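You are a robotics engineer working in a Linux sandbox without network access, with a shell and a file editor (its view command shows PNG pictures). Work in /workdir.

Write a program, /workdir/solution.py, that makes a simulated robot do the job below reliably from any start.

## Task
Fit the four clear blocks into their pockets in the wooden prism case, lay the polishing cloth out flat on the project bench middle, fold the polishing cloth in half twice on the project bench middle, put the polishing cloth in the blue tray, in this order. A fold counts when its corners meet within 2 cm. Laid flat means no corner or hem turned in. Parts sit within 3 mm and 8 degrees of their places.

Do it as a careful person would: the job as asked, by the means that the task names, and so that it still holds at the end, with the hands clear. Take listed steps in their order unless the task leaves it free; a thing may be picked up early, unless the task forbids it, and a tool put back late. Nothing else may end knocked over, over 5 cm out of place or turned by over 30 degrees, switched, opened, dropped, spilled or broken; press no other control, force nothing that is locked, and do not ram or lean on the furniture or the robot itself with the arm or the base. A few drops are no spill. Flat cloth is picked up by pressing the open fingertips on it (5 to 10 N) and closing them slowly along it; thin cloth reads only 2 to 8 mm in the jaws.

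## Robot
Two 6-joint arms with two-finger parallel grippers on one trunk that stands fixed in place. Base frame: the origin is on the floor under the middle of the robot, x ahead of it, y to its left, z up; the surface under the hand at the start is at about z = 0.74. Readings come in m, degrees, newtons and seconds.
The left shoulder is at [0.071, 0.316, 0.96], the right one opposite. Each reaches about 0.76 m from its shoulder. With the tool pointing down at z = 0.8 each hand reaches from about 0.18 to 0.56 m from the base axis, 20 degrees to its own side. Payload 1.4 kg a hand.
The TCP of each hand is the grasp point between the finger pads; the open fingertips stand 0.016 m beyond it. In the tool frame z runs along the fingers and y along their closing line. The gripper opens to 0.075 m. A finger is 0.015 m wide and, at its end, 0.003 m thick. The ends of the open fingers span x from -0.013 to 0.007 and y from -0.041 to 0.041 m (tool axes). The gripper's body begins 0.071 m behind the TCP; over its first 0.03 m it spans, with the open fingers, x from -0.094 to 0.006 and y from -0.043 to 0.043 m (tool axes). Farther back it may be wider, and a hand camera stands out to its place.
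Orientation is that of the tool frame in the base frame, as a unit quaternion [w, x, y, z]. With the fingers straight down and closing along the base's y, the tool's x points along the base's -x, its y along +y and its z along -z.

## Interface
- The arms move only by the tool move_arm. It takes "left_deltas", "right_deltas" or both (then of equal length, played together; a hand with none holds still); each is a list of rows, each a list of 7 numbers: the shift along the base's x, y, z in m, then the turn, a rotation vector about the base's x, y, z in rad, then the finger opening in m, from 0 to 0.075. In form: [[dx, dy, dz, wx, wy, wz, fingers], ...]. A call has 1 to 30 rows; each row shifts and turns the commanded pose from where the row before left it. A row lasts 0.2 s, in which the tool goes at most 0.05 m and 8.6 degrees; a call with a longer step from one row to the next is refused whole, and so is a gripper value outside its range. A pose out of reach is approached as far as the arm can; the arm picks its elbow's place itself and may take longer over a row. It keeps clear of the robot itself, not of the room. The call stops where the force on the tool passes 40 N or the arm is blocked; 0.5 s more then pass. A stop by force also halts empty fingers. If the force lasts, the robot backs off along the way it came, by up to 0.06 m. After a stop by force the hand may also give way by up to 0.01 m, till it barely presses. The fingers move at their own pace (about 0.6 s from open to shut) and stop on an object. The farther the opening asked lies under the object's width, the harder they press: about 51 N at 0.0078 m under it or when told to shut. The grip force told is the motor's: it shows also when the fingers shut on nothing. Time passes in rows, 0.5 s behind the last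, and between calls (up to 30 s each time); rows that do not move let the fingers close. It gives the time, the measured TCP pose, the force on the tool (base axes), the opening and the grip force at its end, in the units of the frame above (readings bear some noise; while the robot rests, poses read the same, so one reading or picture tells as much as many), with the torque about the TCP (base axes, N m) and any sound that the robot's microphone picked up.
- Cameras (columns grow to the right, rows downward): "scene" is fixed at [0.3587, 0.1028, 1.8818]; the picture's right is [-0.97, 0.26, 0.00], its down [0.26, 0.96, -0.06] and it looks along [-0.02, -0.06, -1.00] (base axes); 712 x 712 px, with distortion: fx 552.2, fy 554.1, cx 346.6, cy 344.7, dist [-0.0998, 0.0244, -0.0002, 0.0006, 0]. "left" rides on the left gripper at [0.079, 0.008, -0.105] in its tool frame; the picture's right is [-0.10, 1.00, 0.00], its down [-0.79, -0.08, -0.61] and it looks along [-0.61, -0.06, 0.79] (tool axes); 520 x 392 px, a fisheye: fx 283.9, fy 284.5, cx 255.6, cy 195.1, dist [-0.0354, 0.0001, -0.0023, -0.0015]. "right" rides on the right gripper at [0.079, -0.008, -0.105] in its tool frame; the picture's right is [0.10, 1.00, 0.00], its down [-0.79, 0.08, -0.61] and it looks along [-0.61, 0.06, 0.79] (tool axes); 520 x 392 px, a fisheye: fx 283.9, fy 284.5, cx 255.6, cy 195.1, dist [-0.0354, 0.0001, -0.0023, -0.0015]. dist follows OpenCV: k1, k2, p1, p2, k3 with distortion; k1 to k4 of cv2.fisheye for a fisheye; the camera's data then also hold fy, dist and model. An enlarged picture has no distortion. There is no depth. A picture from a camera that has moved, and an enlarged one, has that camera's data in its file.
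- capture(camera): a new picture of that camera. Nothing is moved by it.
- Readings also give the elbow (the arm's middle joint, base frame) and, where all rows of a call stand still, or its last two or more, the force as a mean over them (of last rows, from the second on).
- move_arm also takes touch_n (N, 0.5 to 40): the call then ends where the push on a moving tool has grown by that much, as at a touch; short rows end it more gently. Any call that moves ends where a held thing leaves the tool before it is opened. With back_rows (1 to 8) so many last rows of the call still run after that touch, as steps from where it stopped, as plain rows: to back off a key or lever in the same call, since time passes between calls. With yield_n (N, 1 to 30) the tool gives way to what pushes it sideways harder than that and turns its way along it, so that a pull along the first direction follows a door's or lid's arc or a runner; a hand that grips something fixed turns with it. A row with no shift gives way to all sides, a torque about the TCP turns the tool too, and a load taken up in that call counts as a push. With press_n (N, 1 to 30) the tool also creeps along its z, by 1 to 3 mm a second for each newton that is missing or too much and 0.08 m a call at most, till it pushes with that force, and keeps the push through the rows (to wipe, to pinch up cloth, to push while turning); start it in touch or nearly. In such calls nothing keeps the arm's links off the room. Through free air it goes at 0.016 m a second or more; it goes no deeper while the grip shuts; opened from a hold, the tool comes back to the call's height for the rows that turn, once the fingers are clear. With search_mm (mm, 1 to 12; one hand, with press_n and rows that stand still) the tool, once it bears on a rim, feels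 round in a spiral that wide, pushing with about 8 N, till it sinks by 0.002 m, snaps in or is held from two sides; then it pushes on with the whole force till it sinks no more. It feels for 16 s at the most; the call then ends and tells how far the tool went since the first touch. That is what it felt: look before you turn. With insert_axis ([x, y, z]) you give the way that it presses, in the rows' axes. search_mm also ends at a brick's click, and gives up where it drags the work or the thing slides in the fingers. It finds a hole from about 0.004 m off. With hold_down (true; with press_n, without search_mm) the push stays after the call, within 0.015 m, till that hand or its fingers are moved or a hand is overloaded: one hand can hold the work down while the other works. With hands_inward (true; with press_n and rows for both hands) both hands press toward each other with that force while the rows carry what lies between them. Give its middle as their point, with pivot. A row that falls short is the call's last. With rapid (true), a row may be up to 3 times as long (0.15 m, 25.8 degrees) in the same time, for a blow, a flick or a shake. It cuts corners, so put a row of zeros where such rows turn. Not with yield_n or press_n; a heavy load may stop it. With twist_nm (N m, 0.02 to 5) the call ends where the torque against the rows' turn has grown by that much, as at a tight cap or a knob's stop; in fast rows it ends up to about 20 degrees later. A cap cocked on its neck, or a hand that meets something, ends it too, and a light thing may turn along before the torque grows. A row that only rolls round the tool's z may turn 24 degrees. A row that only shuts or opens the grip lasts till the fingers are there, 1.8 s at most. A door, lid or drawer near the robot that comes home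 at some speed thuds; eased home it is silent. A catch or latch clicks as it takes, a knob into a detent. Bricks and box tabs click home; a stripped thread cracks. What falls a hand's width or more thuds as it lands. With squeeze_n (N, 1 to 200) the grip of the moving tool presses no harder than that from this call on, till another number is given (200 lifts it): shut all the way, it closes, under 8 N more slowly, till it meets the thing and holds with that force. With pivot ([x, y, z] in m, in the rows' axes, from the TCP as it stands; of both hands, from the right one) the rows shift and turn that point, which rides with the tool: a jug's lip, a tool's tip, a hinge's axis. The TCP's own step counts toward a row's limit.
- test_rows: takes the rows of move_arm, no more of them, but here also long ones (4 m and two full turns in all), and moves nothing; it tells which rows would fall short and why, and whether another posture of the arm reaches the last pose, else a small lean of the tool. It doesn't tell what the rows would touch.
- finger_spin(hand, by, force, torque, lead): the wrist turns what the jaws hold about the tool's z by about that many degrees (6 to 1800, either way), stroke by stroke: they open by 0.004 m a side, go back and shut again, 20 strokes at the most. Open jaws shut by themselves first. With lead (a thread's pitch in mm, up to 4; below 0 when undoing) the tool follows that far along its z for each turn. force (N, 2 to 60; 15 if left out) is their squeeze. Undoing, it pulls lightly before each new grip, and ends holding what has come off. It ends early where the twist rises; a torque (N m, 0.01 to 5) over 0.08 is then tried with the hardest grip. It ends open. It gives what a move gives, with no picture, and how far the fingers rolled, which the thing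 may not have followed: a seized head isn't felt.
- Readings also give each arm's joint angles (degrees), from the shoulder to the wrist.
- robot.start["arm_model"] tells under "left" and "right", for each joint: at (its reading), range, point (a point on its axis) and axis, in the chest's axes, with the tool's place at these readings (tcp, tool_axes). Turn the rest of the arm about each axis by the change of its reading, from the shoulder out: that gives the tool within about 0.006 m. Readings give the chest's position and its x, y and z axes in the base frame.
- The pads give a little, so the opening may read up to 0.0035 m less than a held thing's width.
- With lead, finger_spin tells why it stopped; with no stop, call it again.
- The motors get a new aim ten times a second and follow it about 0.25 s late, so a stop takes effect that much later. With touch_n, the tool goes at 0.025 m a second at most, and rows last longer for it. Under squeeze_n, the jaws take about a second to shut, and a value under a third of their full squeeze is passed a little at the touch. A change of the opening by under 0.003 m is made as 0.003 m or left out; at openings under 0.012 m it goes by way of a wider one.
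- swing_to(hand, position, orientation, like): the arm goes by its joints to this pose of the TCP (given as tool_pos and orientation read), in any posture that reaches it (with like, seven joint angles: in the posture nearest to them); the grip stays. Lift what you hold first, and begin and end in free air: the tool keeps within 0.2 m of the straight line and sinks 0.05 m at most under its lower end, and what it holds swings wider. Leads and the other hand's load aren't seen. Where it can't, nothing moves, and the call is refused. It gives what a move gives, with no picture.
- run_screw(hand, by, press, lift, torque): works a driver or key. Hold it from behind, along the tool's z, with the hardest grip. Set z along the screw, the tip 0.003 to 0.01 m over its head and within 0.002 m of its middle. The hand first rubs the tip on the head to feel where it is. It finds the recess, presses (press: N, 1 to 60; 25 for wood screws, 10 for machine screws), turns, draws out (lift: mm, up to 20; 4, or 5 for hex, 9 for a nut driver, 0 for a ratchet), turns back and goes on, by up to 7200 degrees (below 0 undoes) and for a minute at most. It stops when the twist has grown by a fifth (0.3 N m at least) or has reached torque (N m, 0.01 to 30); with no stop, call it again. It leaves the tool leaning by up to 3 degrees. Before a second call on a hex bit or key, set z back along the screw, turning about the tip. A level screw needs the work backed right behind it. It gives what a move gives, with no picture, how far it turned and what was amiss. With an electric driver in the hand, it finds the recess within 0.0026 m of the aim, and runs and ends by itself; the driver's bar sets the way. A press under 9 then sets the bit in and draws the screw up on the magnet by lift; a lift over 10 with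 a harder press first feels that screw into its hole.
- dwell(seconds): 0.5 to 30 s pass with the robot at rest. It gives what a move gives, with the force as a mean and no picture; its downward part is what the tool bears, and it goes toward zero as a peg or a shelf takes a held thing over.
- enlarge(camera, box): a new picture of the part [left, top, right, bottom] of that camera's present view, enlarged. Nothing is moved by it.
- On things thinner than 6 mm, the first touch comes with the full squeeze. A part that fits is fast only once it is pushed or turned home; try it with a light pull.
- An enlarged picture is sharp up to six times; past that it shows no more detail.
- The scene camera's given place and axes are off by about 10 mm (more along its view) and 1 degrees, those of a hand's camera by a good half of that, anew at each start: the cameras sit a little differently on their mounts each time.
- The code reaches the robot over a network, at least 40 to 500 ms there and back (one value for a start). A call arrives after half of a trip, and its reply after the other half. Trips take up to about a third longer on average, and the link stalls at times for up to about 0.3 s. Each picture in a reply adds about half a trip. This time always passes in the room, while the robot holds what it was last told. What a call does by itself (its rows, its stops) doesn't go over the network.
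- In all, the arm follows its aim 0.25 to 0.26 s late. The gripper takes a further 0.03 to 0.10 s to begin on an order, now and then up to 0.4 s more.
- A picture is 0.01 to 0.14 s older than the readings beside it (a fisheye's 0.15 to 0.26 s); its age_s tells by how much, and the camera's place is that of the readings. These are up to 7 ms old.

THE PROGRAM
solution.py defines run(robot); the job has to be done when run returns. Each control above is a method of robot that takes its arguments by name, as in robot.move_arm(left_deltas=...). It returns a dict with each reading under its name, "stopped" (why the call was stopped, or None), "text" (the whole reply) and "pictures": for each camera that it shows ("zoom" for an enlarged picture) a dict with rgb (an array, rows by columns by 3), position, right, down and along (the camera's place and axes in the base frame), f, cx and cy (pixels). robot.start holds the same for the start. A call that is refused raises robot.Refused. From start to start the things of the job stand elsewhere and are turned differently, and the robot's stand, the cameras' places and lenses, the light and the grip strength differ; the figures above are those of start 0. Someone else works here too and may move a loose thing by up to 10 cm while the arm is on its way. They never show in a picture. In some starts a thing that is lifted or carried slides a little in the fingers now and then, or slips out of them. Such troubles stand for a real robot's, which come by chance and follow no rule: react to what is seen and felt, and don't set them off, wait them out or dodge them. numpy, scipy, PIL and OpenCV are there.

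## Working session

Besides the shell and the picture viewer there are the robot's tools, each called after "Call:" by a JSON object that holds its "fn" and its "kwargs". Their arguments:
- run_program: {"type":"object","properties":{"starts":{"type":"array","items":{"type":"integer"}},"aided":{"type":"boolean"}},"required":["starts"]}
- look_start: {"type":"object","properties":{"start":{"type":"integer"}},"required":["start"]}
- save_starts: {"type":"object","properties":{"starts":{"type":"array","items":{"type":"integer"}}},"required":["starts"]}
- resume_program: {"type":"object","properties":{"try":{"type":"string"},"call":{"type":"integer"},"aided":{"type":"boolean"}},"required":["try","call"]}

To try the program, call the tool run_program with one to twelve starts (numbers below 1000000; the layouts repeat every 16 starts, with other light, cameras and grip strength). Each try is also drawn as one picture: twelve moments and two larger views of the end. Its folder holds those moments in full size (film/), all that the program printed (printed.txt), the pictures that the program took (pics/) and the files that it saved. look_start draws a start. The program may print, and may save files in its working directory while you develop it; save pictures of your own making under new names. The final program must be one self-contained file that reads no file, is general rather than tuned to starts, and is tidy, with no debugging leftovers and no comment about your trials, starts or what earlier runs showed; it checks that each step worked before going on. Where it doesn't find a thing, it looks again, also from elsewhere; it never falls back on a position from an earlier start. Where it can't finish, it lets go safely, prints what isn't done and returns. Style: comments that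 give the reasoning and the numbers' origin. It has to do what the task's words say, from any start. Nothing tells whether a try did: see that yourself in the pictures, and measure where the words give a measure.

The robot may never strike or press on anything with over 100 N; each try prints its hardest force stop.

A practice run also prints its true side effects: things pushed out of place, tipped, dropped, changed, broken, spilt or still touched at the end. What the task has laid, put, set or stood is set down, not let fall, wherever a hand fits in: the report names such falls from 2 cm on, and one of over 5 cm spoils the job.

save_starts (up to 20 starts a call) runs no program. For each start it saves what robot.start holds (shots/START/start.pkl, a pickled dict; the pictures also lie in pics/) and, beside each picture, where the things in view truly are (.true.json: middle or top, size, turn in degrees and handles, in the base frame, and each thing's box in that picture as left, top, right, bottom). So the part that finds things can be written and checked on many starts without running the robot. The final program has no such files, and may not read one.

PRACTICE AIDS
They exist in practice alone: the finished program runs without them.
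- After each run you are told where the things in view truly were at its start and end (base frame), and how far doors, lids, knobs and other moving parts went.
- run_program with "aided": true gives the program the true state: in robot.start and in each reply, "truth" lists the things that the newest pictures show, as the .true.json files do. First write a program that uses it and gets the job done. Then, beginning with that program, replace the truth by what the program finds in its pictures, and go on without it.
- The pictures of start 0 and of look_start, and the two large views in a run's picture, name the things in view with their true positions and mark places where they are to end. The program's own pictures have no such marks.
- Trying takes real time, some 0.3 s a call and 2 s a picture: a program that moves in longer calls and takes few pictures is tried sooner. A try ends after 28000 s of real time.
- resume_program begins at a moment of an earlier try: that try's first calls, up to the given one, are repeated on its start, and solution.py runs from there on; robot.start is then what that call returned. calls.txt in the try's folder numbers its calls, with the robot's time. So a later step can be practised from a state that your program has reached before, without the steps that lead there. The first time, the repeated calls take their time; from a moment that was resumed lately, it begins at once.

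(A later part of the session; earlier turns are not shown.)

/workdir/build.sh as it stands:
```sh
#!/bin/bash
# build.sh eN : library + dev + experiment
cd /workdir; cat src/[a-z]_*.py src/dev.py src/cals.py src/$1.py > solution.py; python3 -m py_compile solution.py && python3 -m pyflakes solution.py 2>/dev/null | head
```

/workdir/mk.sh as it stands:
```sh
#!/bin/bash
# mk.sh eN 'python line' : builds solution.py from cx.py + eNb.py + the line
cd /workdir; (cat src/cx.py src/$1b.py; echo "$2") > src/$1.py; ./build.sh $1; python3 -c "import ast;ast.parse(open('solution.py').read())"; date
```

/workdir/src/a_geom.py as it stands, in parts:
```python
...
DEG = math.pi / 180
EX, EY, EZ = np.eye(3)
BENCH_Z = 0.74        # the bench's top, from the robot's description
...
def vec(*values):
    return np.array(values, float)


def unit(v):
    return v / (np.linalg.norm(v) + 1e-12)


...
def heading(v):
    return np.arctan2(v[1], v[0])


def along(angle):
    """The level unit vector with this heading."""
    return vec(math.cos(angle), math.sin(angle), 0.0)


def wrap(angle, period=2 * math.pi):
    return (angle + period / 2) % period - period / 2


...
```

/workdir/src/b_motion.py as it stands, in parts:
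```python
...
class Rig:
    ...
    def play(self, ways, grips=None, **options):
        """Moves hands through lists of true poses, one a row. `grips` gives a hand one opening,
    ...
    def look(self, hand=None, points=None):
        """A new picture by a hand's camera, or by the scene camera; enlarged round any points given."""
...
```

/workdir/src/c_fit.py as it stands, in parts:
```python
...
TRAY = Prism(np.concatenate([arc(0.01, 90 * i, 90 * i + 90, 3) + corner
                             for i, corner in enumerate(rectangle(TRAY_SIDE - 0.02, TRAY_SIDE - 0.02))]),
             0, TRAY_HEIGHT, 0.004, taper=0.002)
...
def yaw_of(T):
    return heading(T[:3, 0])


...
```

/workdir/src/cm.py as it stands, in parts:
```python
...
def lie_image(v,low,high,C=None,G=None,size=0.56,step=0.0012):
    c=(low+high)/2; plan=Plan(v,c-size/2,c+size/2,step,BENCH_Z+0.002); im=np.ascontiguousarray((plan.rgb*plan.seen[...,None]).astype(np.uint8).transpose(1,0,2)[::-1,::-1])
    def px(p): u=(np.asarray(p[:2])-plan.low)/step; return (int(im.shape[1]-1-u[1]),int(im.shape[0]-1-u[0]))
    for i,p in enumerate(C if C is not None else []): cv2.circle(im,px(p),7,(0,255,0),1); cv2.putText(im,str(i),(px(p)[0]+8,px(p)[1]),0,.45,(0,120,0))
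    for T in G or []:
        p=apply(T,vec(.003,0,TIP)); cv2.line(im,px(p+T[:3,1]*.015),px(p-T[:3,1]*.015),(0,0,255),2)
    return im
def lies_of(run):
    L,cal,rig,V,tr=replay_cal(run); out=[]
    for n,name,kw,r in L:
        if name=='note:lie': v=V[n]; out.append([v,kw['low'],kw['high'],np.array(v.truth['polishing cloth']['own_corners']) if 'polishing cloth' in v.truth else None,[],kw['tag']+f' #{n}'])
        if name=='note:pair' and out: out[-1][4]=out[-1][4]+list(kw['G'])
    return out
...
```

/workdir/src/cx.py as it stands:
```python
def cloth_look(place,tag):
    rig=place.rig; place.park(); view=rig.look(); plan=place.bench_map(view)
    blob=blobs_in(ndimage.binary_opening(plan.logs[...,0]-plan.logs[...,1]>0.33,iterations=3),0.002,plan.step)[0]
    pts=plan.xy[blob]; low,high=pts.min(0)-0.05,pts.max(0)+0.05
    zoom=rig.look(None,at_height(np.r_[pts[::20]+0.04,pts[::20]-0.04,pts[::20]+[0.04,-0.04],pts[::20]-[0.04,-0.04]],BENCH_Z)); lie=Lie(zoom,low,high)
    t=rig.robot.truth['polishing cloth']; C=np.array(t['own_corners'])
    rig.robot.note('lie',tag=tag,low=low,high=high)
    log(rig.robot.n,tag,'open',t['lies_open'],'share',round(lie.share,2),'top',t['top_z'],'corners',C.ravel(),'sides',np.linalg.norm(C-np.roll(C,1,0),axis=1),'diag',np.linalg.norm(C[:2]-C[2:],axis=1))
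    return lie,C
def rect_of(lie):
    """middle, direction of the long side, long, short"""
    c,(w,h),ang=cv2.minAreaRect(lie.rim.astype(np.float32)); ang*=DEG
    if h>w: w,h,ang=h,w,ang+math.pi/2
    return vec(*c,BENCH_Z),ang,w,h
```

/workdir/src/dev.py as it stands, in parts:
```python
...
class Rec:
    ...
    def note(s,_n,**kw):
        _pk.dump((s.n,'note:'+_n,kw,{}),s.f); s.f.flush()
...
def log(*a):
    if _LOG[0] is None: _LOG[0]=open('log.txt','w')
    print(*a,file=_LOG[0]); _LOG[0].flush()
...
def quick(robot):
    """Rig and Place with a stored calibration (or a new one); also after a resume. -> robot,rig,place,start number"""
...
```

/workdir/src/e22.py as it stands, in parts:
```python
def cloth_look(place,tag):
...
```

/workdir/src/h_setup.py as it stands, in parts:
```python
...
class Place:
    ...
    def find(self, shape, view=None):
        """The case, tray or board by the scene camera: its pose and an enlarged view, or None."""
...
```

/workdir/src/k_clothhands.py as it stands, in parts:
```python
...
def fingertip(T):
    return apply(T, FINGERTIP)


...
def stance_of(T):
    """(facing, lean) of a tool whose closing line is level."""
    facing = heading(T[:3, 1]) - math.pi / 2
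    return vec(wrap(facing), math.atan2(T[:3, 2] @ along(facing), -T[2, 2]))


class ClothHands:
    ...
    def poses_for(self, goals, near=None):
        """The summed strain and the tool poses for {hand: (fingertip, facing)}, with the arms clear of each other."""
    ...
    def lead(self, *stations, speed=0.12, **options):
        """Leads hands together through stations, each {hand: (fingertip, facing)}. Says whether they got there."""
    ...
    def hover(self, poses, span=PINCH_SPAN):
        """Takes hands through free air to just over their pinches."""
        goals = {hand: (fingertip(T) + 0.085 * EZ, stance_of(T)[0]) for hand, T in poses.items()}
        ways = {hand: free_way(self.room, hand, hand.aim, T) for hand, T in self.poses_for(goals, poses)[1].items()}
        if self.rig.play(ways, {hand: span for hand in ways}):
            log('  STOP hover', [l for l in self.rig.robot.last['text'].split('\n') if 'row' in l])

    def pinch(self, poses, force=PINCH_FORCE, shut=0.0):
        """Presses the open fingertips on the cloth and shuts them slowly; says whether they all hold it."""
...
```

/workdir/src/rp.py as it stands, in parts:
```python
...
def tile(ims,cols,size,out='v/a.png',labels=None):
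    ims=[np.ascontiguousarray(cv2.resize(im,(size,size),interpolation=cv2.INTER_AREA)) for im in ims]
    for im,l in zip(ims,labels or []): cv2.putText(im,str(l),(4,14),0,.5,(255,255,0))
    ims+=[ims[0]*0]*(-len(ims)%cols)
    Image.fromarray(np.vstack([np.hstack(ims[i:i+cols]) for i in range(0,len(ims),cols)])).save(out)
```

```bash
cd /workdir && cat src/c_fit.py; ls runs | tail -30
```

```text
# ---------------------------------------------------------------------------
# Rigid things: their shapes, and fitting these to the edges in pictures.
# Sizes were measured in enlarged pictures of the things.
# ---------------------------------------------------------------------------

def arc(radius, first, last, pieces):
    angles = np.linspace(first, last, pieces + 1) * DEG
    return radius * np.c_[np.cos(angles), np.sin(angles)]


def rectangle(length, width):
    return np.array([[1, 1], [-1, 1], [-1, -1], [1, -1]]) * vec(length, width) / 2


def sides_of(polygon):
    """Unit directions and outward normals of an anticlockwise polygon's sides."""
    ways = np.roll(polygon, -1, 0) - polygon
    ways = ways / np.linalg.norm(ways, axis=1, keepdims=True)
    return ways, np.c_[ways[:, 1], -ways[:, 0]]


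def outside_by(polygon, points):
    """How far points lie beyond the sides of a convex polygon (below 0: inside)."""
    normals = sides_of(polygon)[1]
    return (np.asarray(points)[..., :2] @ normals.T - (polygon * normals).sum(1)).max(-1)


def widened(polygon, by):
    normals = sides_of(polygon)[1]
    before = np.roll(normals, 1, 0)
    return polygon + by * (normals + before) / (1 + (normals * before).sum(1, keepdims=True))


def at_height(points, z):
    return np.c_[points, np.broadcast_to(z, len(points))]


def round_the_rim(polygon, spacing):
    """Points along a polygon's sides, with each one's side direction and outward normal (3D)."""
    lengths = np.linalg.norm(np.roll(polygon, -1, 0) - polygon, axis=1)
    counts = np.maximum(1, (lengths / spacing).astype(int))
    side = np.repeat(np.arange(len(polygon)), counts)
    share = np.concatenate([(np.arange(n) + 0.5) / n for n in counts])
    ways, normals = sides_of(polygon)
    return (polygon[side] + ways[side] * (share * lengths[side])[:, None],
            at_height(ways[side], 0), at_height(normals[side], 0))


def warmth(rgb):
    """Red against blue: high on wood and bench, low on foam and tray."""
    return (rgb[..., 0] - rgb[..., 2]) / (rgb.sum(-1) + 30)


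def lack_of_tint(rgb):
    """Red against green: the clear blocks lower it on bench, wood and foam alike."""
    return 2 * (rgb[..., 0] - rgb[..., 1]) / (rgb.sum(-1) + 30)


def darkness(rgb):
    return -0.15 * np.log(rgb.sum(-1) + 30)


class Prism:
    """An upright convex prism. Like every shape here, it tells by `edges` where a camera at `eye`
    sees its colour end: points, the edge's direction there, and the way in which its `cue` rises."""

    def __init__(self, outline, bottom, top, spacing=0.01, taper=0.0, cue=warmth):
        self.outline, self.bottom, self.top, self.cue = outline, bottom, top, cue
        self.corners = np.r_[at_height(outline, bottom), at_height(outline, top)]
        self.radius = np.linalg.norm(outline, axis=1).max()
        self.normals = sides_of(outline)[1]
        self.reaches = (outline * self.normals).sum(1)
        # The wire frame: points on all edges, the edge's direction, and the normals of its two faces.
        points, ways, normals = round_the_rim(outline, spacing)
        walls, up = normals - EZ * taper / (top - bottom), np.tile(EZ, (len(points), 1))
        parts = [(at_height(points, top), ways, walls, up),
                 (at_height(points, bottom) - taper * normals, ways, walls, -up)]
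        sides = at_height(self.normals, 0)
        for z in np.arange(bottom + spacing / 2, top, spacing):
            parts.append((at_height(outline, z), np.tile(EZ, (len(outline), 1)), sides, np.roll(sides, 1, 0)))
        self.wire = [np.concatenate(column) for column in zip(*parts)]

    def edges(self, eye):
        points, ways, first, second = self.wire
        on_outline = ((eye - points) * first).sum(1) * ((eye - points) * second).sum(1) < 0
        return points[on_outline], ways[on_outline], (first + second)[on_outline]

    def distance(self, points):
        """About how far points of the prism's own frame lie outside it."""
        z = points[..., 2]
        return np.maximum((points[..., :2] @ self.normals.T - self.reaches).max(-1), np.maximum(z - self.top, self.bottom - z))


BLOCK_HEIGHT, BOARD_HEIGHT = 0.026, 0.012
OUTLINES = {                  # about each block's centre of mass
    "triangle": arc(0.052 / math.sqrt(3), 90, 330, 2),
    "half-round": arc(0.028, 0, 180, 12) - vec(0, 0.012),
    "oblong": rectangle(0.056, 0.028),
    "round": arc(0.019, 0, 337.5, 15),
}


def block_shape(name, spacing=0.002):
    """A block as it shows in pictures: its pale edges make it look a little small."""
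    outline = widened(OUTLINES[name], 0 if name == "oblong" else -0.00025)
    return Prism(outline, 0.0004 - BLOCK_HEIGHT / 2, BLOCK_HEIGHT / 2 - 0.0004, spacing, cue=lack_of_tint)


BLOCKS = {name: block_shape(name) for name in OUTLINES}
SYMMETRY = {"triangle": 3, "half-round": 1, "oblong": 2, "round": 16}


class CaseShape:
    """The prism case: a wooden frame round dark foam, with four pale-floored pockets."""
    FLOOR, FOAM, FRAME = 0.008, 0.019, 0.021
    POCKETS = {"triangle": vec(-0.042, 0.030), "half-round": vec(0.042, 0.036),
               "oblong": vec(-0.042, -0.036), "round": vec(0.042, -0.034)}

    def __init__(self):
        self.box = Prism(rectangle(0.176, 0.146), 0, self.FRAME, 0.01)
        self.radius, self.cue = self.box.radius, warmth
        self.foam = rectangle(0.164, 0.134)
        self.holes = {name: widened(OUTLINES[name], 0.001) + middle for name, middle in self.POCKETS.items()}
        self.rims = {name: round_the_rim(hole, 0.003) for name, hole in self.holes.items()}
        self.frame_rim = round_the_rim(self.foam, 0.003)
        self.filled = set()

    def edges(self, eye):
        points, ways, normals = self.frame_rim
        parts = [(at_height(points, self.FRAME), ways, normals)]
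        for name in self.holes.keys() - self.filled:
            # The floor shows between the near rim and the foot of the far wall.
            points, ways, normals = self.rims[name]
            wall_seen = ((eye[:2] - points) * normals[:, :2]).sum(1) < 0
            z, other = np.where(wall_seen, self.FLOOR, self.FOAM), np.where(wall_seen, self.FOAM, self.FLOOR)
            sight = points + (eye[:2] - points) * ((other - z) / (eye[2] - z))[:, None]
            keep = outside_by(self.holes[name], sight - 0.002 * normals[:, :2]) < -0.001
            parts.append((at_height(points, z)[keep], ways[keep], -normals[keep]))
        return [np.concatenate(column) for column in zip(*parts)]

    def patches(self):
        """Polygons and their brightness, seen from above against a bench of brightness 1."""
        return [(self.box.outline, 0.6), (self.foam, 0.0)] + [(hole, 0.7) for hole in self.holes.values()]


TRAY_SIDE, TRAY_HEIGHT = 0.259, 0.025
TRAY = Prism(np.concatenate([arc(0.01, 90 * i, 90 * i + 90, 3) + corner
                             for i, corner in enumerate(rectangle(TRAY_SIDE - 0.02, TRAY_SIDE - 0.02))]),
             0, TRAY_HEIGHT, 0.004, taper=0.002)
BOARD = Prism(rectangle(0.18, 0.145), 0, BOARD_HEIGHT, 0.004, cue=lambda rgb: -warmth(rgb))


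def edge_hits(view, shape, T, reach, shift):
    """Looks across each of the shape's edges, `reach` pixels either way, for the step in its cue.
    Gives the model points, the search directions, the pixels hit, and how many were looked for."""
    points, ways, outward = shape.edges(apply(inverse(T), view.T[:3, 3]))
    pixels = view.project(apply(T, points))
    tangents = view.project(apply(T, points + 1e-3 * ways)) - pixels
    normals = np.c_[-tangents[:, 1], tangents[:, 0]] / (np.linalg.norm(tangents, axis=1, keepdims=True) + 1e-9)
    normals *= np.sign((normals * (view.project(apply(T, points + 1e-3 * outward)) - pixels)).sum(1))[:, None]
    pixels = pixels + shift
    shown = view.shows(pixels, 5) & ~view.hidden(pixels)
    points, pixels, normals = points[shown], pixels[shown], normals[shown]
    if not len(points):
        return points, normals, pixels, 0
    steps = np.arange(-reach - 3, reach + 3.01, 0.5)
    lines = pixels[:, None] + normals[:, None] * steps[:, None]
    beside = np.c_[-normals[:, 1], normals[:, 0]][:, None]
    colours = sum(sample(view.rgb, lines + k * beside).astype(float) for k in (-1.5, 0, 1.5)) / 3
    rise = 2 * ndimage.gaussian_filter1d(shape.cue(colours), 2, axis=1, order=1)
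    peak = 6 + (rise * np.exp(-0.5 * (steps / reach) ** 2))[:, 6:-6].argmax(1)
    # Blur mixes light, not pixel values, so the exact place is taken in linear light.
    change = np.linalg.norm(ndimage.gaussian_filter1d(colours ** 2.2, 2, axis=1, order=1), axis=2)
    exact = (change * (np.abs(np.arange(len(steps)) - peak[:, None]) <= 4)).argmax(1).clip(1, len(steps) - 2)
    row = np.arange(len(points))
    a, b, c = (change[row, exact + k] for k in (-1, 0, 1))
    good = (rise[row, peak] > 0.005) & (b >= a) & (b >= c)
    hits = pixels + normals * (steps[exact] + 0.25 * (a - c) / np.minimum(a - 2 * b + c, -1e-6))[:, None]
    return points[good], normals[good], hits[good], len(points)


LEVEL = vec(1, 1, 1e-5, 1e-5, 1e-5, 1)      # spreads for a thing that can only slide on the bench
FREE = np.ones(6)


def fit_shape(shape, T, views, reaches, spreads=FREE, axes=np.eye(3)):
    """Moves the shape from T onto the edges in the views, searching ever less far (`reaches`, in m).
    `spreads` tell how far it may stray from T, along and about `axes`.
    Returns the pose and the share of its edges that were found within 0.4 mm or a pixel."""
    start, count = T, len(views)
    scales = [view.f[0] / np.linalg.norm(view.T[:3, 3] - T[:3, 3]) for view in views]
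    # Calibration leaves the views about 0.7 mm at odds, so each of several may shift by that much.
    slack = np.repeat(scales, 2) * (0.0007 if count > 1 else 1e-7)
    stiffness = linalg.block_diag(np.kron(np.eye(2), axes.T) / spreads[:, None], np.diag(1 / slack))
    shifts = np.zeros((count, 2))
    for reach in reaches:
        found = [edge_hits(view, shape, T, max(2, round(reach * scale)), shift)
                 for view, scale, shift in zip(views, scales, shifts)]
        for _ in range(4):
            rows, misses, close = [stiffness], [stiffness @ np.r_[gap(start, T), shifts.ravel()]], 0
            for i, (view, scale, (points, normals, hits, _)) in enumerate(zip(views, scales, found)):
                world = apply(T, points)
                pixels = view.project(world)
                miss = ((pixels + shifts[i] - hits) * normals).sum(1)
                slope = np.stack([((view.project(world + 1e-5 * e) - pixels) * normals).sum(1) for e in np.eye(3)], 1) / 1e-5
                # Cauchy weights; neighbouring points err together, so each counts as good to 2 px.
                weight = 0.5 / np.sqrt(1 + (miss / max(0.5, reach * scale / 5)) ** 2)
                rows.append(np.c_[slope, np.cross(world - T[:3, 3], slope), np.kron(np.eye(count)[i], normals)] * weight[:, None])
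                misses.append(miss * weight)
                close += (np.abs(miss) < max(1.0, 0.0004 * scale)).sum()
            step = np.linalg.lstsq(np.concatenate(rows), -np.concatenate(misses), rcond=None)[0]
            T, shifts = nudged(T, step), shifts + step[6:].reshape(-1, 2)
    return T, close / max(30, sum(sought for *_, sought in found))


class Plan:
    """A view laid out as a map of the level plane at height z: x runs to the right, y down."""

    def __init__(self, view, low, high, step, z=BENCH_Z):
        self.low, self.step, self.z = vec(*low[:2]), step, z
        self.xy = np.stack(np.meshgrid(np.arange(low[0], high[0], step), np.arange(low[1], high[1], step)), -1)
        pixels = view.project(np.dstack([self.xy, np.full(self.xy.shape[:2], z)]))
        self.rgb = sample(view.rgb, pixels).astype(np.float32)
        self.seen = view.shows(pixels) & ~view.hidden(pixels)

    def place(self, cells):
        return self.low + np.asarray(cells, float) * self.step

    def covered(self, polygon):
        mask = np.zeros(self.seen.shape, np.uint8)
        cv2.fillPoly(mask, [np.round((polygon[:, :2] - self.low) / self.step * 16).astype(np.int32)], 1, shift=4)
        return mask > 0

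    def match(self, image, patches, yaws, scales=(1.0,)):
        """Where a pattern of patches fits the image best: (score, middle, yaw, scale) for each yaw
        and scale, the best first."""
        half = int((np.linalg.norm(patches[0][0], axis=1).max() * max(scales) + 0.005) / self.step)
        image = cv2.copyMakeBorder(np.where(self.seen, image, np.median(image[self.seen])).astype(np.float32),
                                   half, half, half, half, cv2.BORDER_REPLICATE)
        results = []
        for yaw in yaws:
            for scale in scales:
                pattern = np.ones((2 * half + 1, 2 * half + 1), np.float32)
                for polygon, value in patches:
                    cells = polygon @ turn(EZ * yaw)[:2, :2].T * scale / self.step + half
                    cv2.fillPoly(pattern, [np.round(cells * 16).astype(np.int32)], value, shift=4)
                _, score, _, cell = cv2.minMaxLoc(cv2.matchTemplate(image, pattern, cv2.TM_CCOEFF_NORMED))
                results.append((score, self.place(cell), yaw, scale))
        return sorted(results, key=lambda result: -result[0])


def yaw_of(T):
    return heading(T[:3, 0])


def search_for(view, shape, low, high, yaws, scales=(1.0,)):
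    """Rough poses of the case or the tray within a part of the bench, the likeliest first."""
    plan = Plan(view, low, high, 0.003, BENCH_Z + 0.02)
    if plan.seen.mean() < 0.05:
        return []
    if shape is TRAY:
        image, patches = np.clip(warmth(plan.rgb), -0.2, 0.02), [(TRAY.outline, 0.0)]
    elif shape is BOARD:    # warmer than the bench, but not as warm as the cloth
        image, patches = np.clip(np.abs(warmth(plan.rgb) - 0.21), 0.03, 0.12), [(BOARD.outline, 0.0)]
    else:
        image, patches = np.log(plan.rgb[..., 0] + 20), shape.patches()
    eye, poses = view.T[:3, 3], []
    for _, middle, yaw, scale in plan.match(image, patches, yaws, scales):
        x, y, z = eye + (vec(*middle, plan.z) - eye) / scale
        poses.append(level_pose(x, y, z - 0.02, yaw))
    return poses


def find_bench_corner(view):
    """(x of the bench's front edge, y of its left end, at the wall). The bench is square to the
    robot, redder than the green wall, and lighter and warmer than the floor."""
    plan = Plan(view, (0.0, -0.1), (0.7, 1.1), 0.003)
    x, y = plan.xy[0, :, 0], plan.xy[:, 0, 1]
    red, green, blue = np.log(plan.rgb + 8).transpose(2, 0, 1)
    middle = plan.seen & (plan.xy[..., 0] > 0.3) & (plan.xy[..., 1] < 0.6)

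    def rise(cue, depth, strip, axis):
        """The cue's slope across a strip. Things on the bench are outvoted, or cut off at its own value."""
        cue = np.clip(cue - np.median(cue[middle]), -depth, 0)
        profile = np.percentile(np.compress(strip, np.where(plan.seen, cue, -depth), axis), 70, axis)
        return ndimage.gaussian_filter1d(profile, 2, order=1)

    left = y[np.argmin(rise(red - green, 0.12, (x > 0.28) & (x < 0.6), 1) * (y > 0.55))]
    front = x[np.argmax(rise(3 * red - 2 * blue, 0.8, y < left - 0.02, 0) * (x > 0.1) * (x < 0.45))]
    return front, left
011_start1
011_start2
011_start3
011_start7
011_start9
012_start0
012_start1
012_start10
012_start2
012_start3
012_start9
013_start0
014_start0
015_start0
016_start0
017_start0
018_start0
019_start0
020_start0
021_start0
022_start0
023_start0
024_start0
025_start0
026_start0
027_start0
028_start0
029_start0
030_start0
031_start0
```

```bash
cd /workdir/src && COLS=7 SIZE=270 python3 cm.py 012 0 1 2 3 9 10; cat ../runs/012_start0/log.txt | cut -c1-220 | head -70
```

```text
start 0 0.006 True
find case [0.618  0.3792 0.7447] 171.92127813277315 0.9567567567567568
find tray [ 0.4591 -0.2401  0.7408] 83.42354476946221 0.9538461538461539
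find board [0.3796 0.441  0.7399] 89.74014731890985 0.9285714285714286
yc 0.08972169559868688
10 r0 open 0.17 share 0.15 top 0.815 corners [ 0.435  0.18   0.741  0.477  0.101  0.741  0.435 -0.082  0.741  0.411  0.116  0.776] sides [0.0768 0.0895 0.1878 0.2025]
     tips []
 pair 2.4046297685037166 Tip(place=array([ 0.467, -0.093]), inward=array([-0.2424,  0.9702]), clean=4.315586236338969e-06) Tip(place=array([0.4866, 0.1808]), inward=array([-0.5852, -0.8109]), clean=0.017686513256232963)
   14 right pressed [-2.6 -2.4  1.2 -0.6  0.6 -0.5] F [-0.32 -1.31 10.95] [-3.1506 10.    ]
   15 right shut [-2.8 -1.3  1.2 -0.6  0.5 -0.4] F [-0.61 -0.91 10.79] 0.0042
   20 left pressed [-0.5  1.3  0.2  0.2 -0.2  0.7] F [ 1.39  0.22 11.35] [-3.7289 10.    ]
   21 left shut [ 0.1 -0.3  0.7  0.1 -0.2  0.7] F [ 0.33  0.29 10.51] 0.0089
   stretch 0.19 1.3 0.0018 0.0024
   stretch 0.23 -0.0 0.0018 0.0024
   stretch 0.249 -0.4 0.0018 0.0024
   stretch 0.265 1.0 0.0018 0.0024
   stretch 0.283 1.6 0.0018 0.0024
   stretch 0.3 2.7 0.0018 0.0024
   stretch 0.313 7.8 0.0018 0.0024
   stretch 0.324 14.7 0.0018 0.0024
32  laid False 0.31998749791296344 [array([ 0.4701, -0.964 ,  2.4613]), array([3.4309, 3.1524, 1.6943])]
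37 r1 open 0.44 share 0.45 top 0.773 corners [ 0.274  0.29   0.741  0.489  0.145  0.75   0.263 -0.042  0.741  0.449  0.106  0.763] sides [0.2549 0.2595 0.2935 0.2387]
     tips [([0.499, 0.144], 0.63)]
 pair 3.693426146017759 Tip(place=array([ 0.293, -0.068]), inward=array([-0.0611,  0.9981]), clean=2.714194838700758e-11) Tip(place=array([0.499 , 0.1435]), inward=array([-0.9987, -0.0501]), clean=0.6318458904766322)
   41 right pressed [-1.5 -2.3  1.3 -0.5  0.1 -0.3] F [-0.19 -0.35 11.53] [-46.0123  -5.    ]
   42 right shut [-2.1 -2.6  1.  -0.6  0.2 -0.4] F [ 0.46 -0.5  13.06] 0.0059
   47 left pressed [-4.  -0.1 -1.3  0.1  0.7  0.1] F [-0.21 -0.38  8.73] [-43.5694  10.    ]
   48 left shut [-5.   0.5 -1.3  0.3  1.1  0.4] F [-0.63 -0.07  9.63] 0.002
   stretch 0.221 -1.1 0.002 0.0026
   stretch 0.237 19.9 0.002 0.0026
53  laid False 0.23237892303755717 [array([-0.0299,  0.1634, -1.7628]), array([3.8025, 2.6126, 3.1466])]
58 r2 open 0.72 share 0.75 top 0.77 corners [ 0.517  0.236  0.741  0.291  0.22   0.744  0.306 -0.044  0.746  0.528 -0.104  0.741] sides [0.3402 0.2266 0.2644 0.23  ]
     tips [([0.535, -0.103], 0.82), ([0.527, 0.238], 0.23), ([0.257, 0.213], 0.67)]
 pair 5.340683590880322 Tip(place=array([ 0.5353, -0.1034]), inward=array([-0.6966,  0.7174]), clean=0.8230639037419076) Tip(place=array([0.5273, 0.2381]), inward=array([-0.6166, -0.7873]), clean=0.2282390103816581)
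   62 right pressed [-5.6  1.   0.8 -0.2  1.2 -0.2] F [-1.76 -0.5   9.93] [ 1.5379 10.    ]
   63 right shut [-5.6  1.   0.9 -0.3  1.3 -0.5] F [-0.56  0.03 10.93] 0.0029
   68 left pressed [-5.   0.9 -1.4  0.5  0.8  0.6] F [0.07 0.19 9.01] [ 2.243 10.   ]
   69 left shut [-5.1 -0.9 -1.3 -0.1  0.8  0.8] F [-0.64 -0.25  9.31] 0.0018
   stretch 0.264 -0.8 0.0018 0.0018
   stretch 0.278 22.9 0.0018 0.0018
74  laid True 0.27184318697781135 [array([1.0813, 0.0119, 3.5057]), array([0.9097, 1.4518, 3.8247])]
79 r3 open 0.94 share 0.99 top 0.756 corners [ 0.643  0.253  0.741  0.307  0.273  0.746  0.291 -0.068  0.754  0.627 -0.08   0.741] sides [0.3334 0.3366 0.3415 0.3365]
     tips [([0.636, -0.077], 0.84), ([0.652, 0.253], 0.21), ([0.316, 0.272], 0.17), ([0.298, -0.067], 0.27)]
square [0.4735 0.0948 0.74  ] -2.9207229614257804 0.35289812088012695 0.3461925685405731
   83 right pressed [-0.4  1.8  1.9  0.3 -0.4 -0. ] F [ 0.57  0.63 11.13] [-3.2673 37.    ]
   84 right shut [-0.6  0.5  1.8  0.  -0.4 -0.3] F [-1.   -0.84 10.22] 0.0017
pinch 0.4557584762299864 True
   89 left pressed [-7.3  0.4 -1.3 -0.1  1.   0.5] F [-0.76 -0.54  9.16] [-2.025 28.   ]
   90 left shut [-6.4  0.1 -0.4 -0.2  1.   0.7] F [-2.05  0.24 10.37] 0.0038
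pinch 0.20339139168548737 True
97 fold1 open 0.44 share 0.46 top 0.766 corners [ 0.331  0.258  0.746  0.304  0.273  0.741  0.278 -0.066  0.743  0.295 -0.044  0.743] sides [0.3042 0.0313 0.34   0.0278]
     tips [([0.416, -0.085], 0.94), ([0.44, 0.273], 0.86), ([0.297, 0.279], 0.66)]
strip [0.3524 0.1005 0.74  ] -4.52883148193358 0.16053681075572968 0.3590931296348572
   101 left pressed [-7.9  0.2 -2.   0.1  1.5  0.4] F [0.32 0.75 8.41] [-95.5259  10.    ]
   102 left shut [-6.5 -0.2 -2.5  0.2  1.   0.6] F [0.5  0.3  8.58] 0.0016
pinch 0.0011045859731836371 True
110 fold2 open 0.27 share 0.27 top 0.773 corners [ 0.325 -0.079  0.742  0.237  0.099  0.739  0.281 -0.07   0.741  0.295 -0.047  0.742] sides [0.0439 0.1986 0.1746 0.0269]
     tips [([0.42, -0.083], 0.92), ([0.248, 0.102], 0.08)]
end 110 None 1421.5690639019012
```

View /workdir/v/a.png

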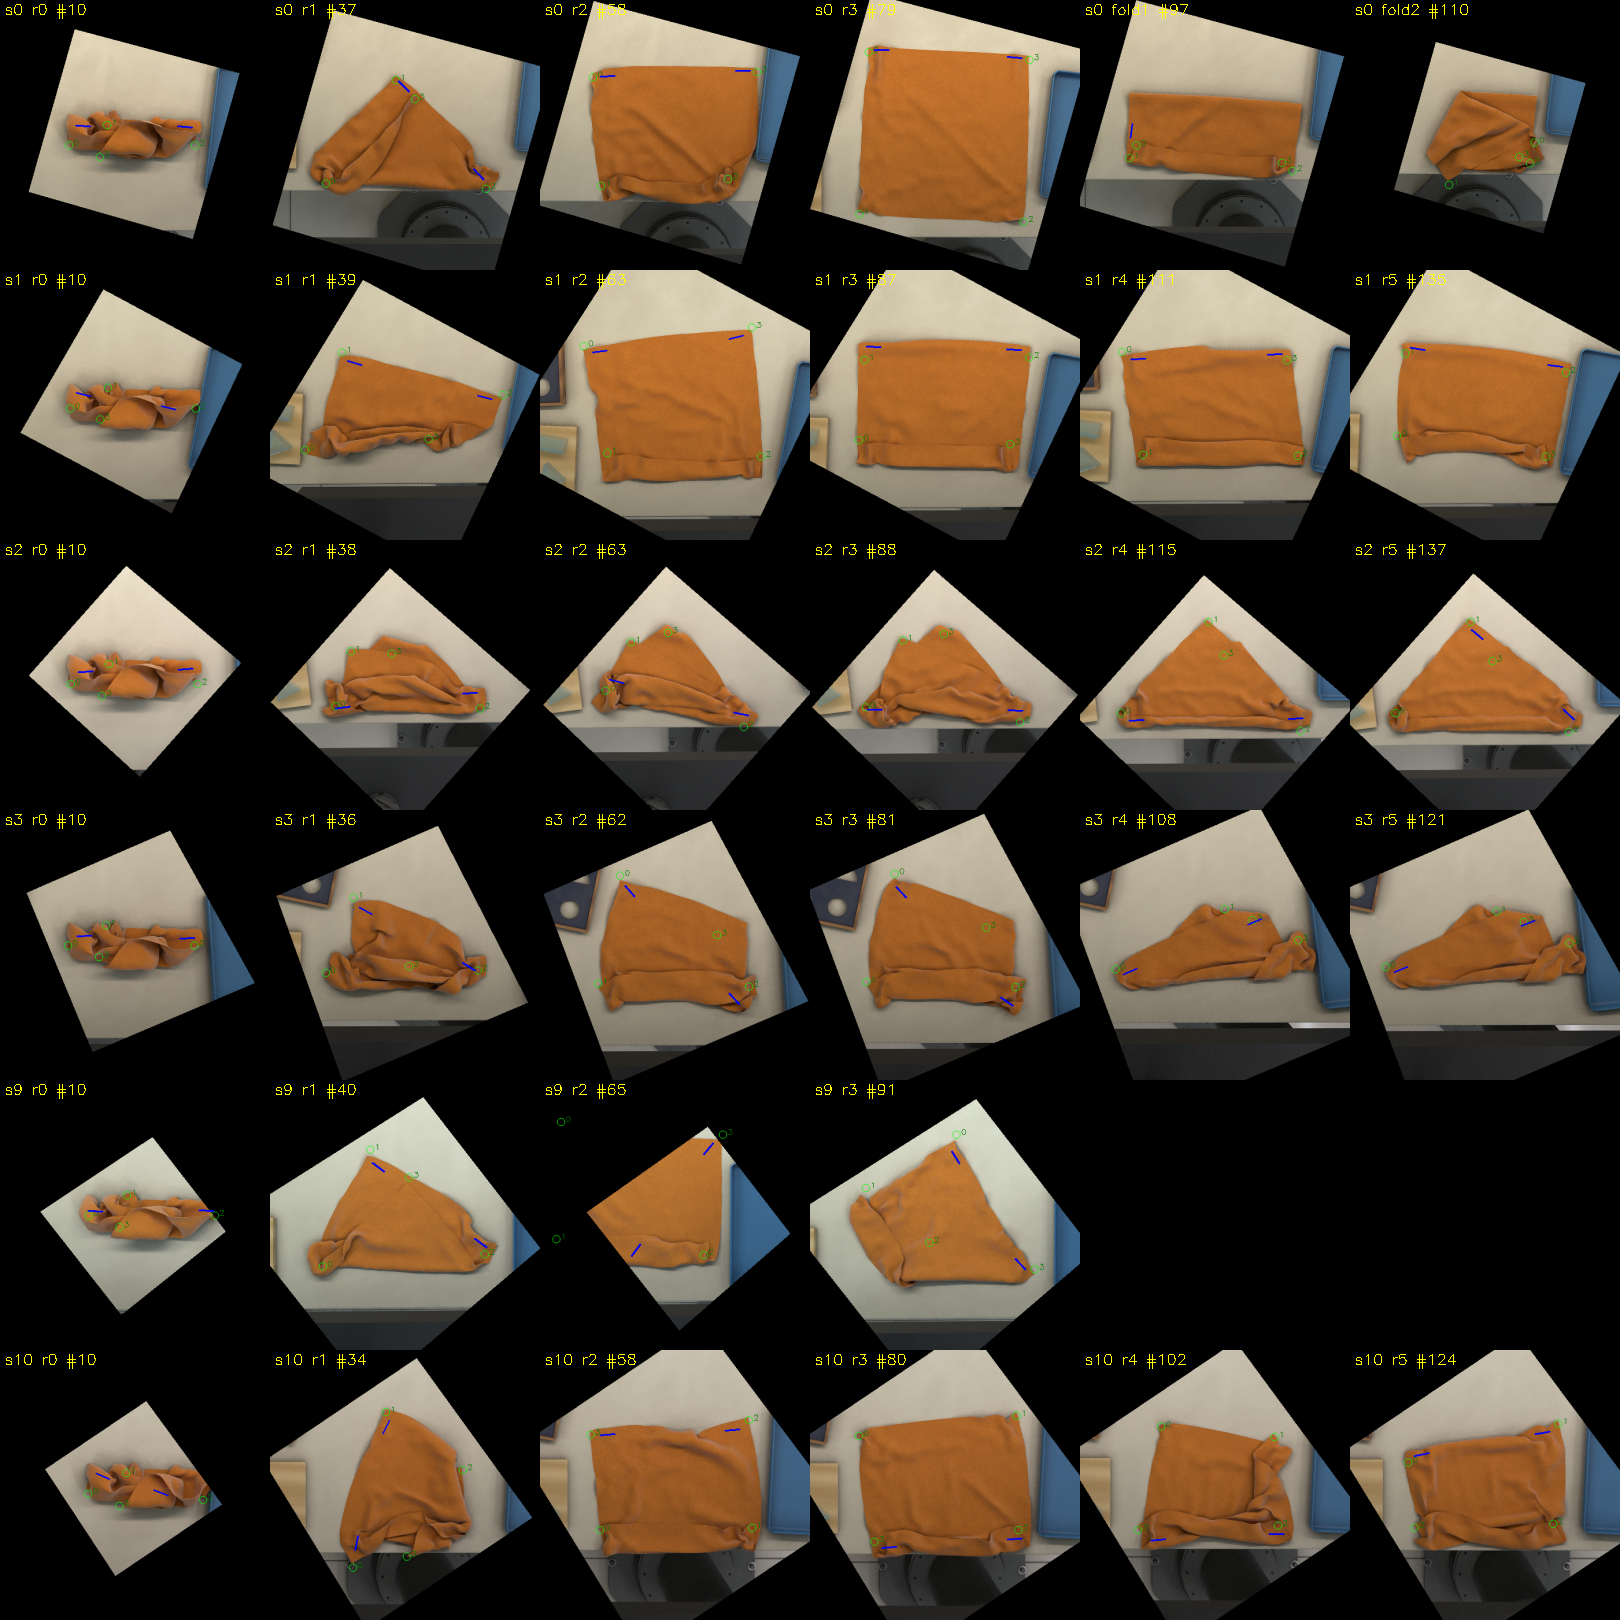

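```bash
cd /workdir/src && for r in 022 023 026 030; do tail -3 ../runs/${r}_start0/calls.txt; grep -E "fold2|rect" ../runs/${r}_start0/log.txt | cut -c1-250; done; python3 - <<'E'
from cm import *
ims=[];labels=[]
for r in ('022','023','026','030'):
    o=lies_of(f'/workdir/runs/{r}_start0')
    for k in o: ims.append(lie_image(*k[:5])); labels.append(r+' '+k[5])
tile(ims,4,380,'/workdir/v/a.png',labels)
E
cat rp.py
```

```text
126 358.3 s move_arm
127 358.5 s capture
128 358.9 s enlarge
rect [0.4611 0.0816 0.74  ] 115.27345657348633 0.35645249485969543 0.17930546402931213
20 fold2 open 0.26 share 0.27 top 0.757 corners [ 0.491 -0.012  0.747  0.49  -0.006  0.746  0.486 -0.008  0.746  0.465 -0.025  0.741] sides [0.0297 0.0062 0.0045 0.0275] diag [0.0065 0.0318]
131 373.2 s move_arm
132 373.3 s capture
133 373.7 s enlarge
rect [0.4611 0.0816 0.74  ] 115.27345657348633 0.35645249485969543 0.17930546402931213
25 fold2 open 0.25 share 0.26 top 0.761 corners [ 0.489 -0.004  0.748  0.491  0.005  0.747  0.489 -0.001  0.747  0.47  -0.019  0.741] sides [0.0252 0.0093 0.0063 0.0269] diag [0.0032 0.0324]
128 363.9 s move_arm
129 364.1 s capture
130 364.5 s enlarge
rect [0.4611 0.0816 0.74  ] 115.27345657348633 0.35645249485969543 0.17930546402931213
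22 fold2 open 0.27 share 0.27 top 0.757 corners [ 0.495 -0.023  0.741  0.494 -0.016  0.741  0.486 -0.004  0.741  0.465 -0.023  0.741] sides [0.03   0.0071 0.0144 0.0283] diag [0.021  0.0298]
128 363.5 s move_arm
129 363.7 s capture
130 364.1 s enlarge
rect [0.4611 0.0816 0.74  ] 115.27345657348633 0.35645249485969543 0.17930546402931213
22 fold2 open 0.27 share 0.27 top 0.77 corners [ 0.489 -0.002  0.745  0.492 -0.004  0.744  0.488 -0.015  0.75   0.466 -0.035  0.741] sides [0.0404 0.0037 0.0132 0.0311] diag [0.014  0.0406]
import sys,json,time,glob; sys.path.insert(0,'/workdir/src'); from load import *
for f in sorted(glob.glob('/workdir/src/[a-z]_*.py'))+['/workdir/src/dev.py']: exec(compile(open(f).read(),f,'exec'))
class Fake: pass
def replay(run,setup=None):
    L=load(run); rb=Fake(); st=dict(L[0][3]); st['pictures']={c:pic(p) for c,p in st['pictures'].items()}; rb.start=st
    rig=Rig(rb); out=[]; truth={t['name']:t for t in st.get('truth',[])}; what=None
    if setup: setup(rig)
    for n,name,kw,r in L[1:]:
        if name=='note:target': what=kw['what']
        if 'left_tool_pos' in r: rig.note(r)
        truth.update({t['name']:t for t in r.get('truth',[])})
        if name in('capture','enlarge'):
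            p=pic(list(r['pictures'].values())[0]); h={'left':rig.left,'right':rig.right}.get(kw['camera'])
            v=h.own_view(p) if h else View(p)
            if not h: v.T=rig.scene.T
            v.what=what; what=None; v.n=n; v.hand=h; v.truth=dict(truth); v.file=p['file']; out.append(v)
    return rig,out,truth
def tpose(t): return level_pose(*t['centre'][:2],BENCH_Z,t['yaw']*DEG)
NAMES={'triangle':'triangular prism','half-round':'half-round block','oblong':'oblong block','round':'round block'}
def replay6(s):
    C=pickle.load(open('/workdir/v/cal6.pkl','rb'))[s]
    def setup(rig):
        for h,c in zip(rig.hands,C[0]): h.base,h.offsets,h.mount=c
        rig.scene.T=C[1]
    return replay(f'/workdir/runs/006_start{s}',setup)+(C,)
def replay_cal(run):
    L=load(run); cal=[kw for n,name,kw,r in L if name=='note:cal'][0]
    def setup(rig):
        for h,c in zip(rig.hands,cal['hands']): h.base,h.offsets,h.mount=c
        rig.scene.T=cal['scene']
    rig,V,tr=replay(run,setup); return L,cal,rig,{v.n:v for v in V},tr
def draw(v,shape,T,k=1):
    im=cv2.resize(v.rgb,None,fx=k,fy=k,interpolation=cv2.INTER_CUBIC)
    p,_,_=shape.edges(apply(inverse(T),v.T[:3,3]))
    for u in v.project(apply(T,p)): cv2.circle(im,tuple(np.round((u+.5)*k-.5).astype(int)),1,(255,0,0),-1)
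    return im
def tile(ims,cols,size,out='v/a.png',labels=None):
    ims=[np.ascontiguousarray(cv2.resize(im,(size,size),interpolation=cv2.INTER_AREA)) for im in ims]
    for im,l in zip(ims,labels or []): cv2.putText(im,str(l),(4,14),0,.5,(255,255,0))
    ims+=[ims[0]*0]*(-len(ims)%cols)
    Image.fromarray(np.vstack([np.hstack(ims[i:i+cols]) for i in range(0,len(ims),cols)])).save(out)
```

View /workdir/v/a.png

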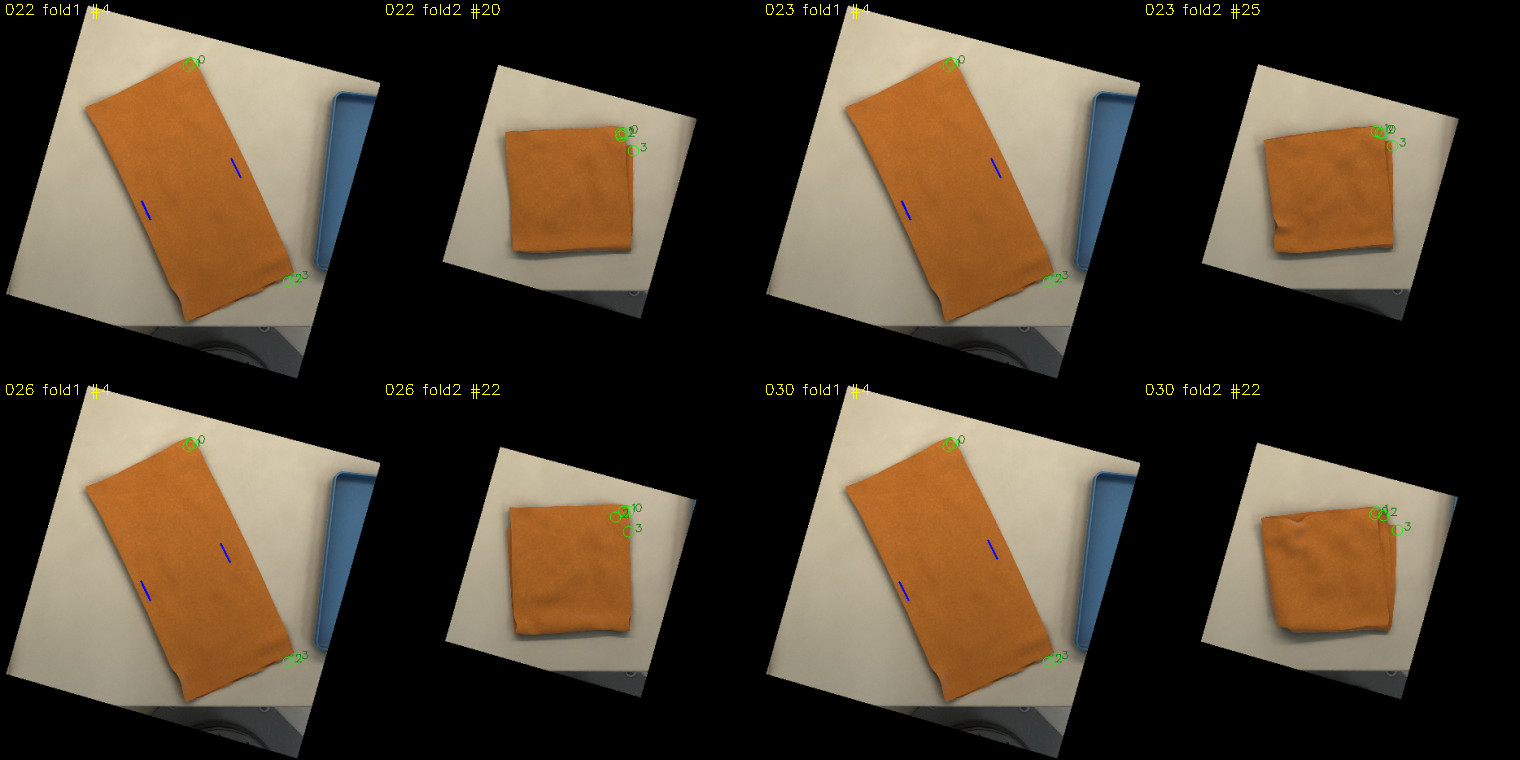

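```bash
cd /workdir && cat > src/e23b.py <<'E'
def tr(rig,tag,hand=None):
    rig.look(hand or rig.right); C=np.array(rig.robot.truth['polishing cloth']['own_corners'])
    log('   ',rig.robot.n,tag,'op',[h.opening for h in rig.hands],'C',((C-C.mean(0))*1e3).round().ravel(),'max',(cdist(C,C).max()*1e3).round(1),C.mean(0))
def corner_carry(place,ch,hand,lie,C,facing_off,inset,jaw,to,to_dir,floor=0.0):
    rig=place.rig
    box=cv2.boxPoints(cv2.minAreaRect(lie.rim.astype(np.float32))).astype(float)
    tip=box[np.argmax(np.linalg.norm(box-C[:,:2].mean(0),axis=1))]; inward=unit(box.mean(0)-tip); a=heading(inward)
    p=vec(*(tip+inward*inset),BENCH_Z); ch.facing_play=12*DEG
    st,G=ch.poses_for({hand:(p,a+facing_off)}); rig.robot.note('pair',G=list(G.values())); log('strain',st,a/DEG)
    off=wrap(stance_of(G[hand])[0]-a)
    ch.hover(G,jaw); ch.pinch(G,8); tr(rig,'up',hand)
    hang=0.245-inset; d=along(to_dir); end=to+d*(0.1225-inset)+EZ*floor; f=to_dir+math.pi+off; ch.facing_play=20*DEG
    ch.lead({hand:(p+EZ*0.1+vec(*inward,0)*0.03,a+off)},{hand:(p+EZ*(hang+0.04)+vec(*inward,0)*0.12,a+off)}); tr(rig,'hang',hand)
    ch.lead({hand:(end-d*(hang+0.04)+EZ*(hang+0.05),f)},{hand:(end-d*(hang+0.04)+EZ*(hang+0.005),f)},{hand:(end-d*(hang-0.02)+EZ*(hang-0.025),f)},{hand:(end-d*0.02+EZ*0.02,f)},{hand:(end+EZ*0.004,f)}); tr(rig,'laid',hand)
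    rig.play({hand:[hand.aim]*5},{hand:np.linspace(0.02,0.05,5)}); ch.lead({hand:(fingertip(hand.aim)+0.07*EZ,f)})
def run(robot):
    robot,rig,place,s=quick(robot); L,R=rig.hands; room=place.room; ch=ClothHands(place)
    try:
        lie,C=cloth_look(place,'fold2')
        corner_carry(place,ch,L,lie,C,0,0.032,0.07,vec(0.42,0.06,BENCH_Z),180*DEG)
        lie,C=cloth_look(place,'relaid'); tr(rig,'relaid')
        T=place.find(TRAY)[0]; yaw=wrap(yaw_of(T),math.pi/2)
        corner_carry(place,ch,R,lie,C,0,0.032,0.07,vec(*T[:2,3],BENCH_Z),yaw+225*DEG,0.003)
        lie,C=cloth_look(place,'tray'); tr(rig,'tray')
    except Exception:
        import traceback; log(traceback.format_exc())
    log('end',robot.n,_tm.time()-robot.t0)
E
./mk.sh e23 ''; ls runs/023_start0; head -5 runs/023_start0/calls.txt
```

```text
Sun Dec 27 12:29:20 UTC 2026
calls.txt
film
film.png
log.pkl
log.txt
pics
printed.txt
solution.py
1 0.2 s capture
2 5.5 s move_arm
3 10.4 s move_arm
4 10.6 s capture
5 11.6 s enlarge
```

Call:
{"fn": "resume_program", "kwargs": {"try": "023_start0", "call": 133, "aided": true}}

```text
start 0: the program ran to its end; ended at 463 s after 42 calls; force stops 0; side effects: none; picture: runs/032_start0/film.png
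truly, at the start (base frame, m): wooden prism case middle [0.608, 0.378, 0.75], turned 172.0 degrees; triangular prism middle [0.346, 0.395, 0.765], turned -70.0 degrees; half-round block middle [0.266, 0.523, 0.754], turned -86.0 degrees; oblong block middle [0.436, 0.367, 0.765], turned -126.0 degrees; round block middle [0.458, 0.475, 0.759], turned -96.0 degrees; polishing cloth middle [0.446, 0.063, 0.764], its own corners [[0.435, 0.18, 0.741], [0.477, 0.101, 0.741], [0.435, -0.082, 0.741], [0.411, 0.116, 0.776]], 17% lying open; cloth tray top [0.451, -0.242, 0.744], turned -96.0 degrees; prism board middle [0.369, 0.438, 0.746], turned -90.0 degrees; blue tray middle [0.451, -0.242, 0.752], turned -96.0 degrees
truly, at the end (base frame, m): wooden prism case middle [0.608, 0.378, 0.75], turned 172.0 degrees; triangular prism middle [0.346, 0.395, 0.765], turned -70.0 degrees; half-round block middle [0.266, 0.523, 0.754], turned -86.0 degrees; oblong block middle [0.436, 0.367, 0.765], turned -126.0 degrees; round block middle [0.458, 0.475, 0.759], turned -96.0 degrees; polishing cloth middle [0.449, -0.235, 0.762], its own corners [[0.54, -0.183, 0.748], [0.507, -0.144, 0.751], [0.536, -0.203, 0.752], [0.509, -0.165, 0.747]], 19% lying open; project bench middle top [0.49, 0.108, 0.74], turned -90.0 degrees; cloth tray top [0.451, -0.242, 0.744], turned -96.0 degrees; prism board middle [0.369, 0.438, 0.746], turned -90.0 degrees
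```

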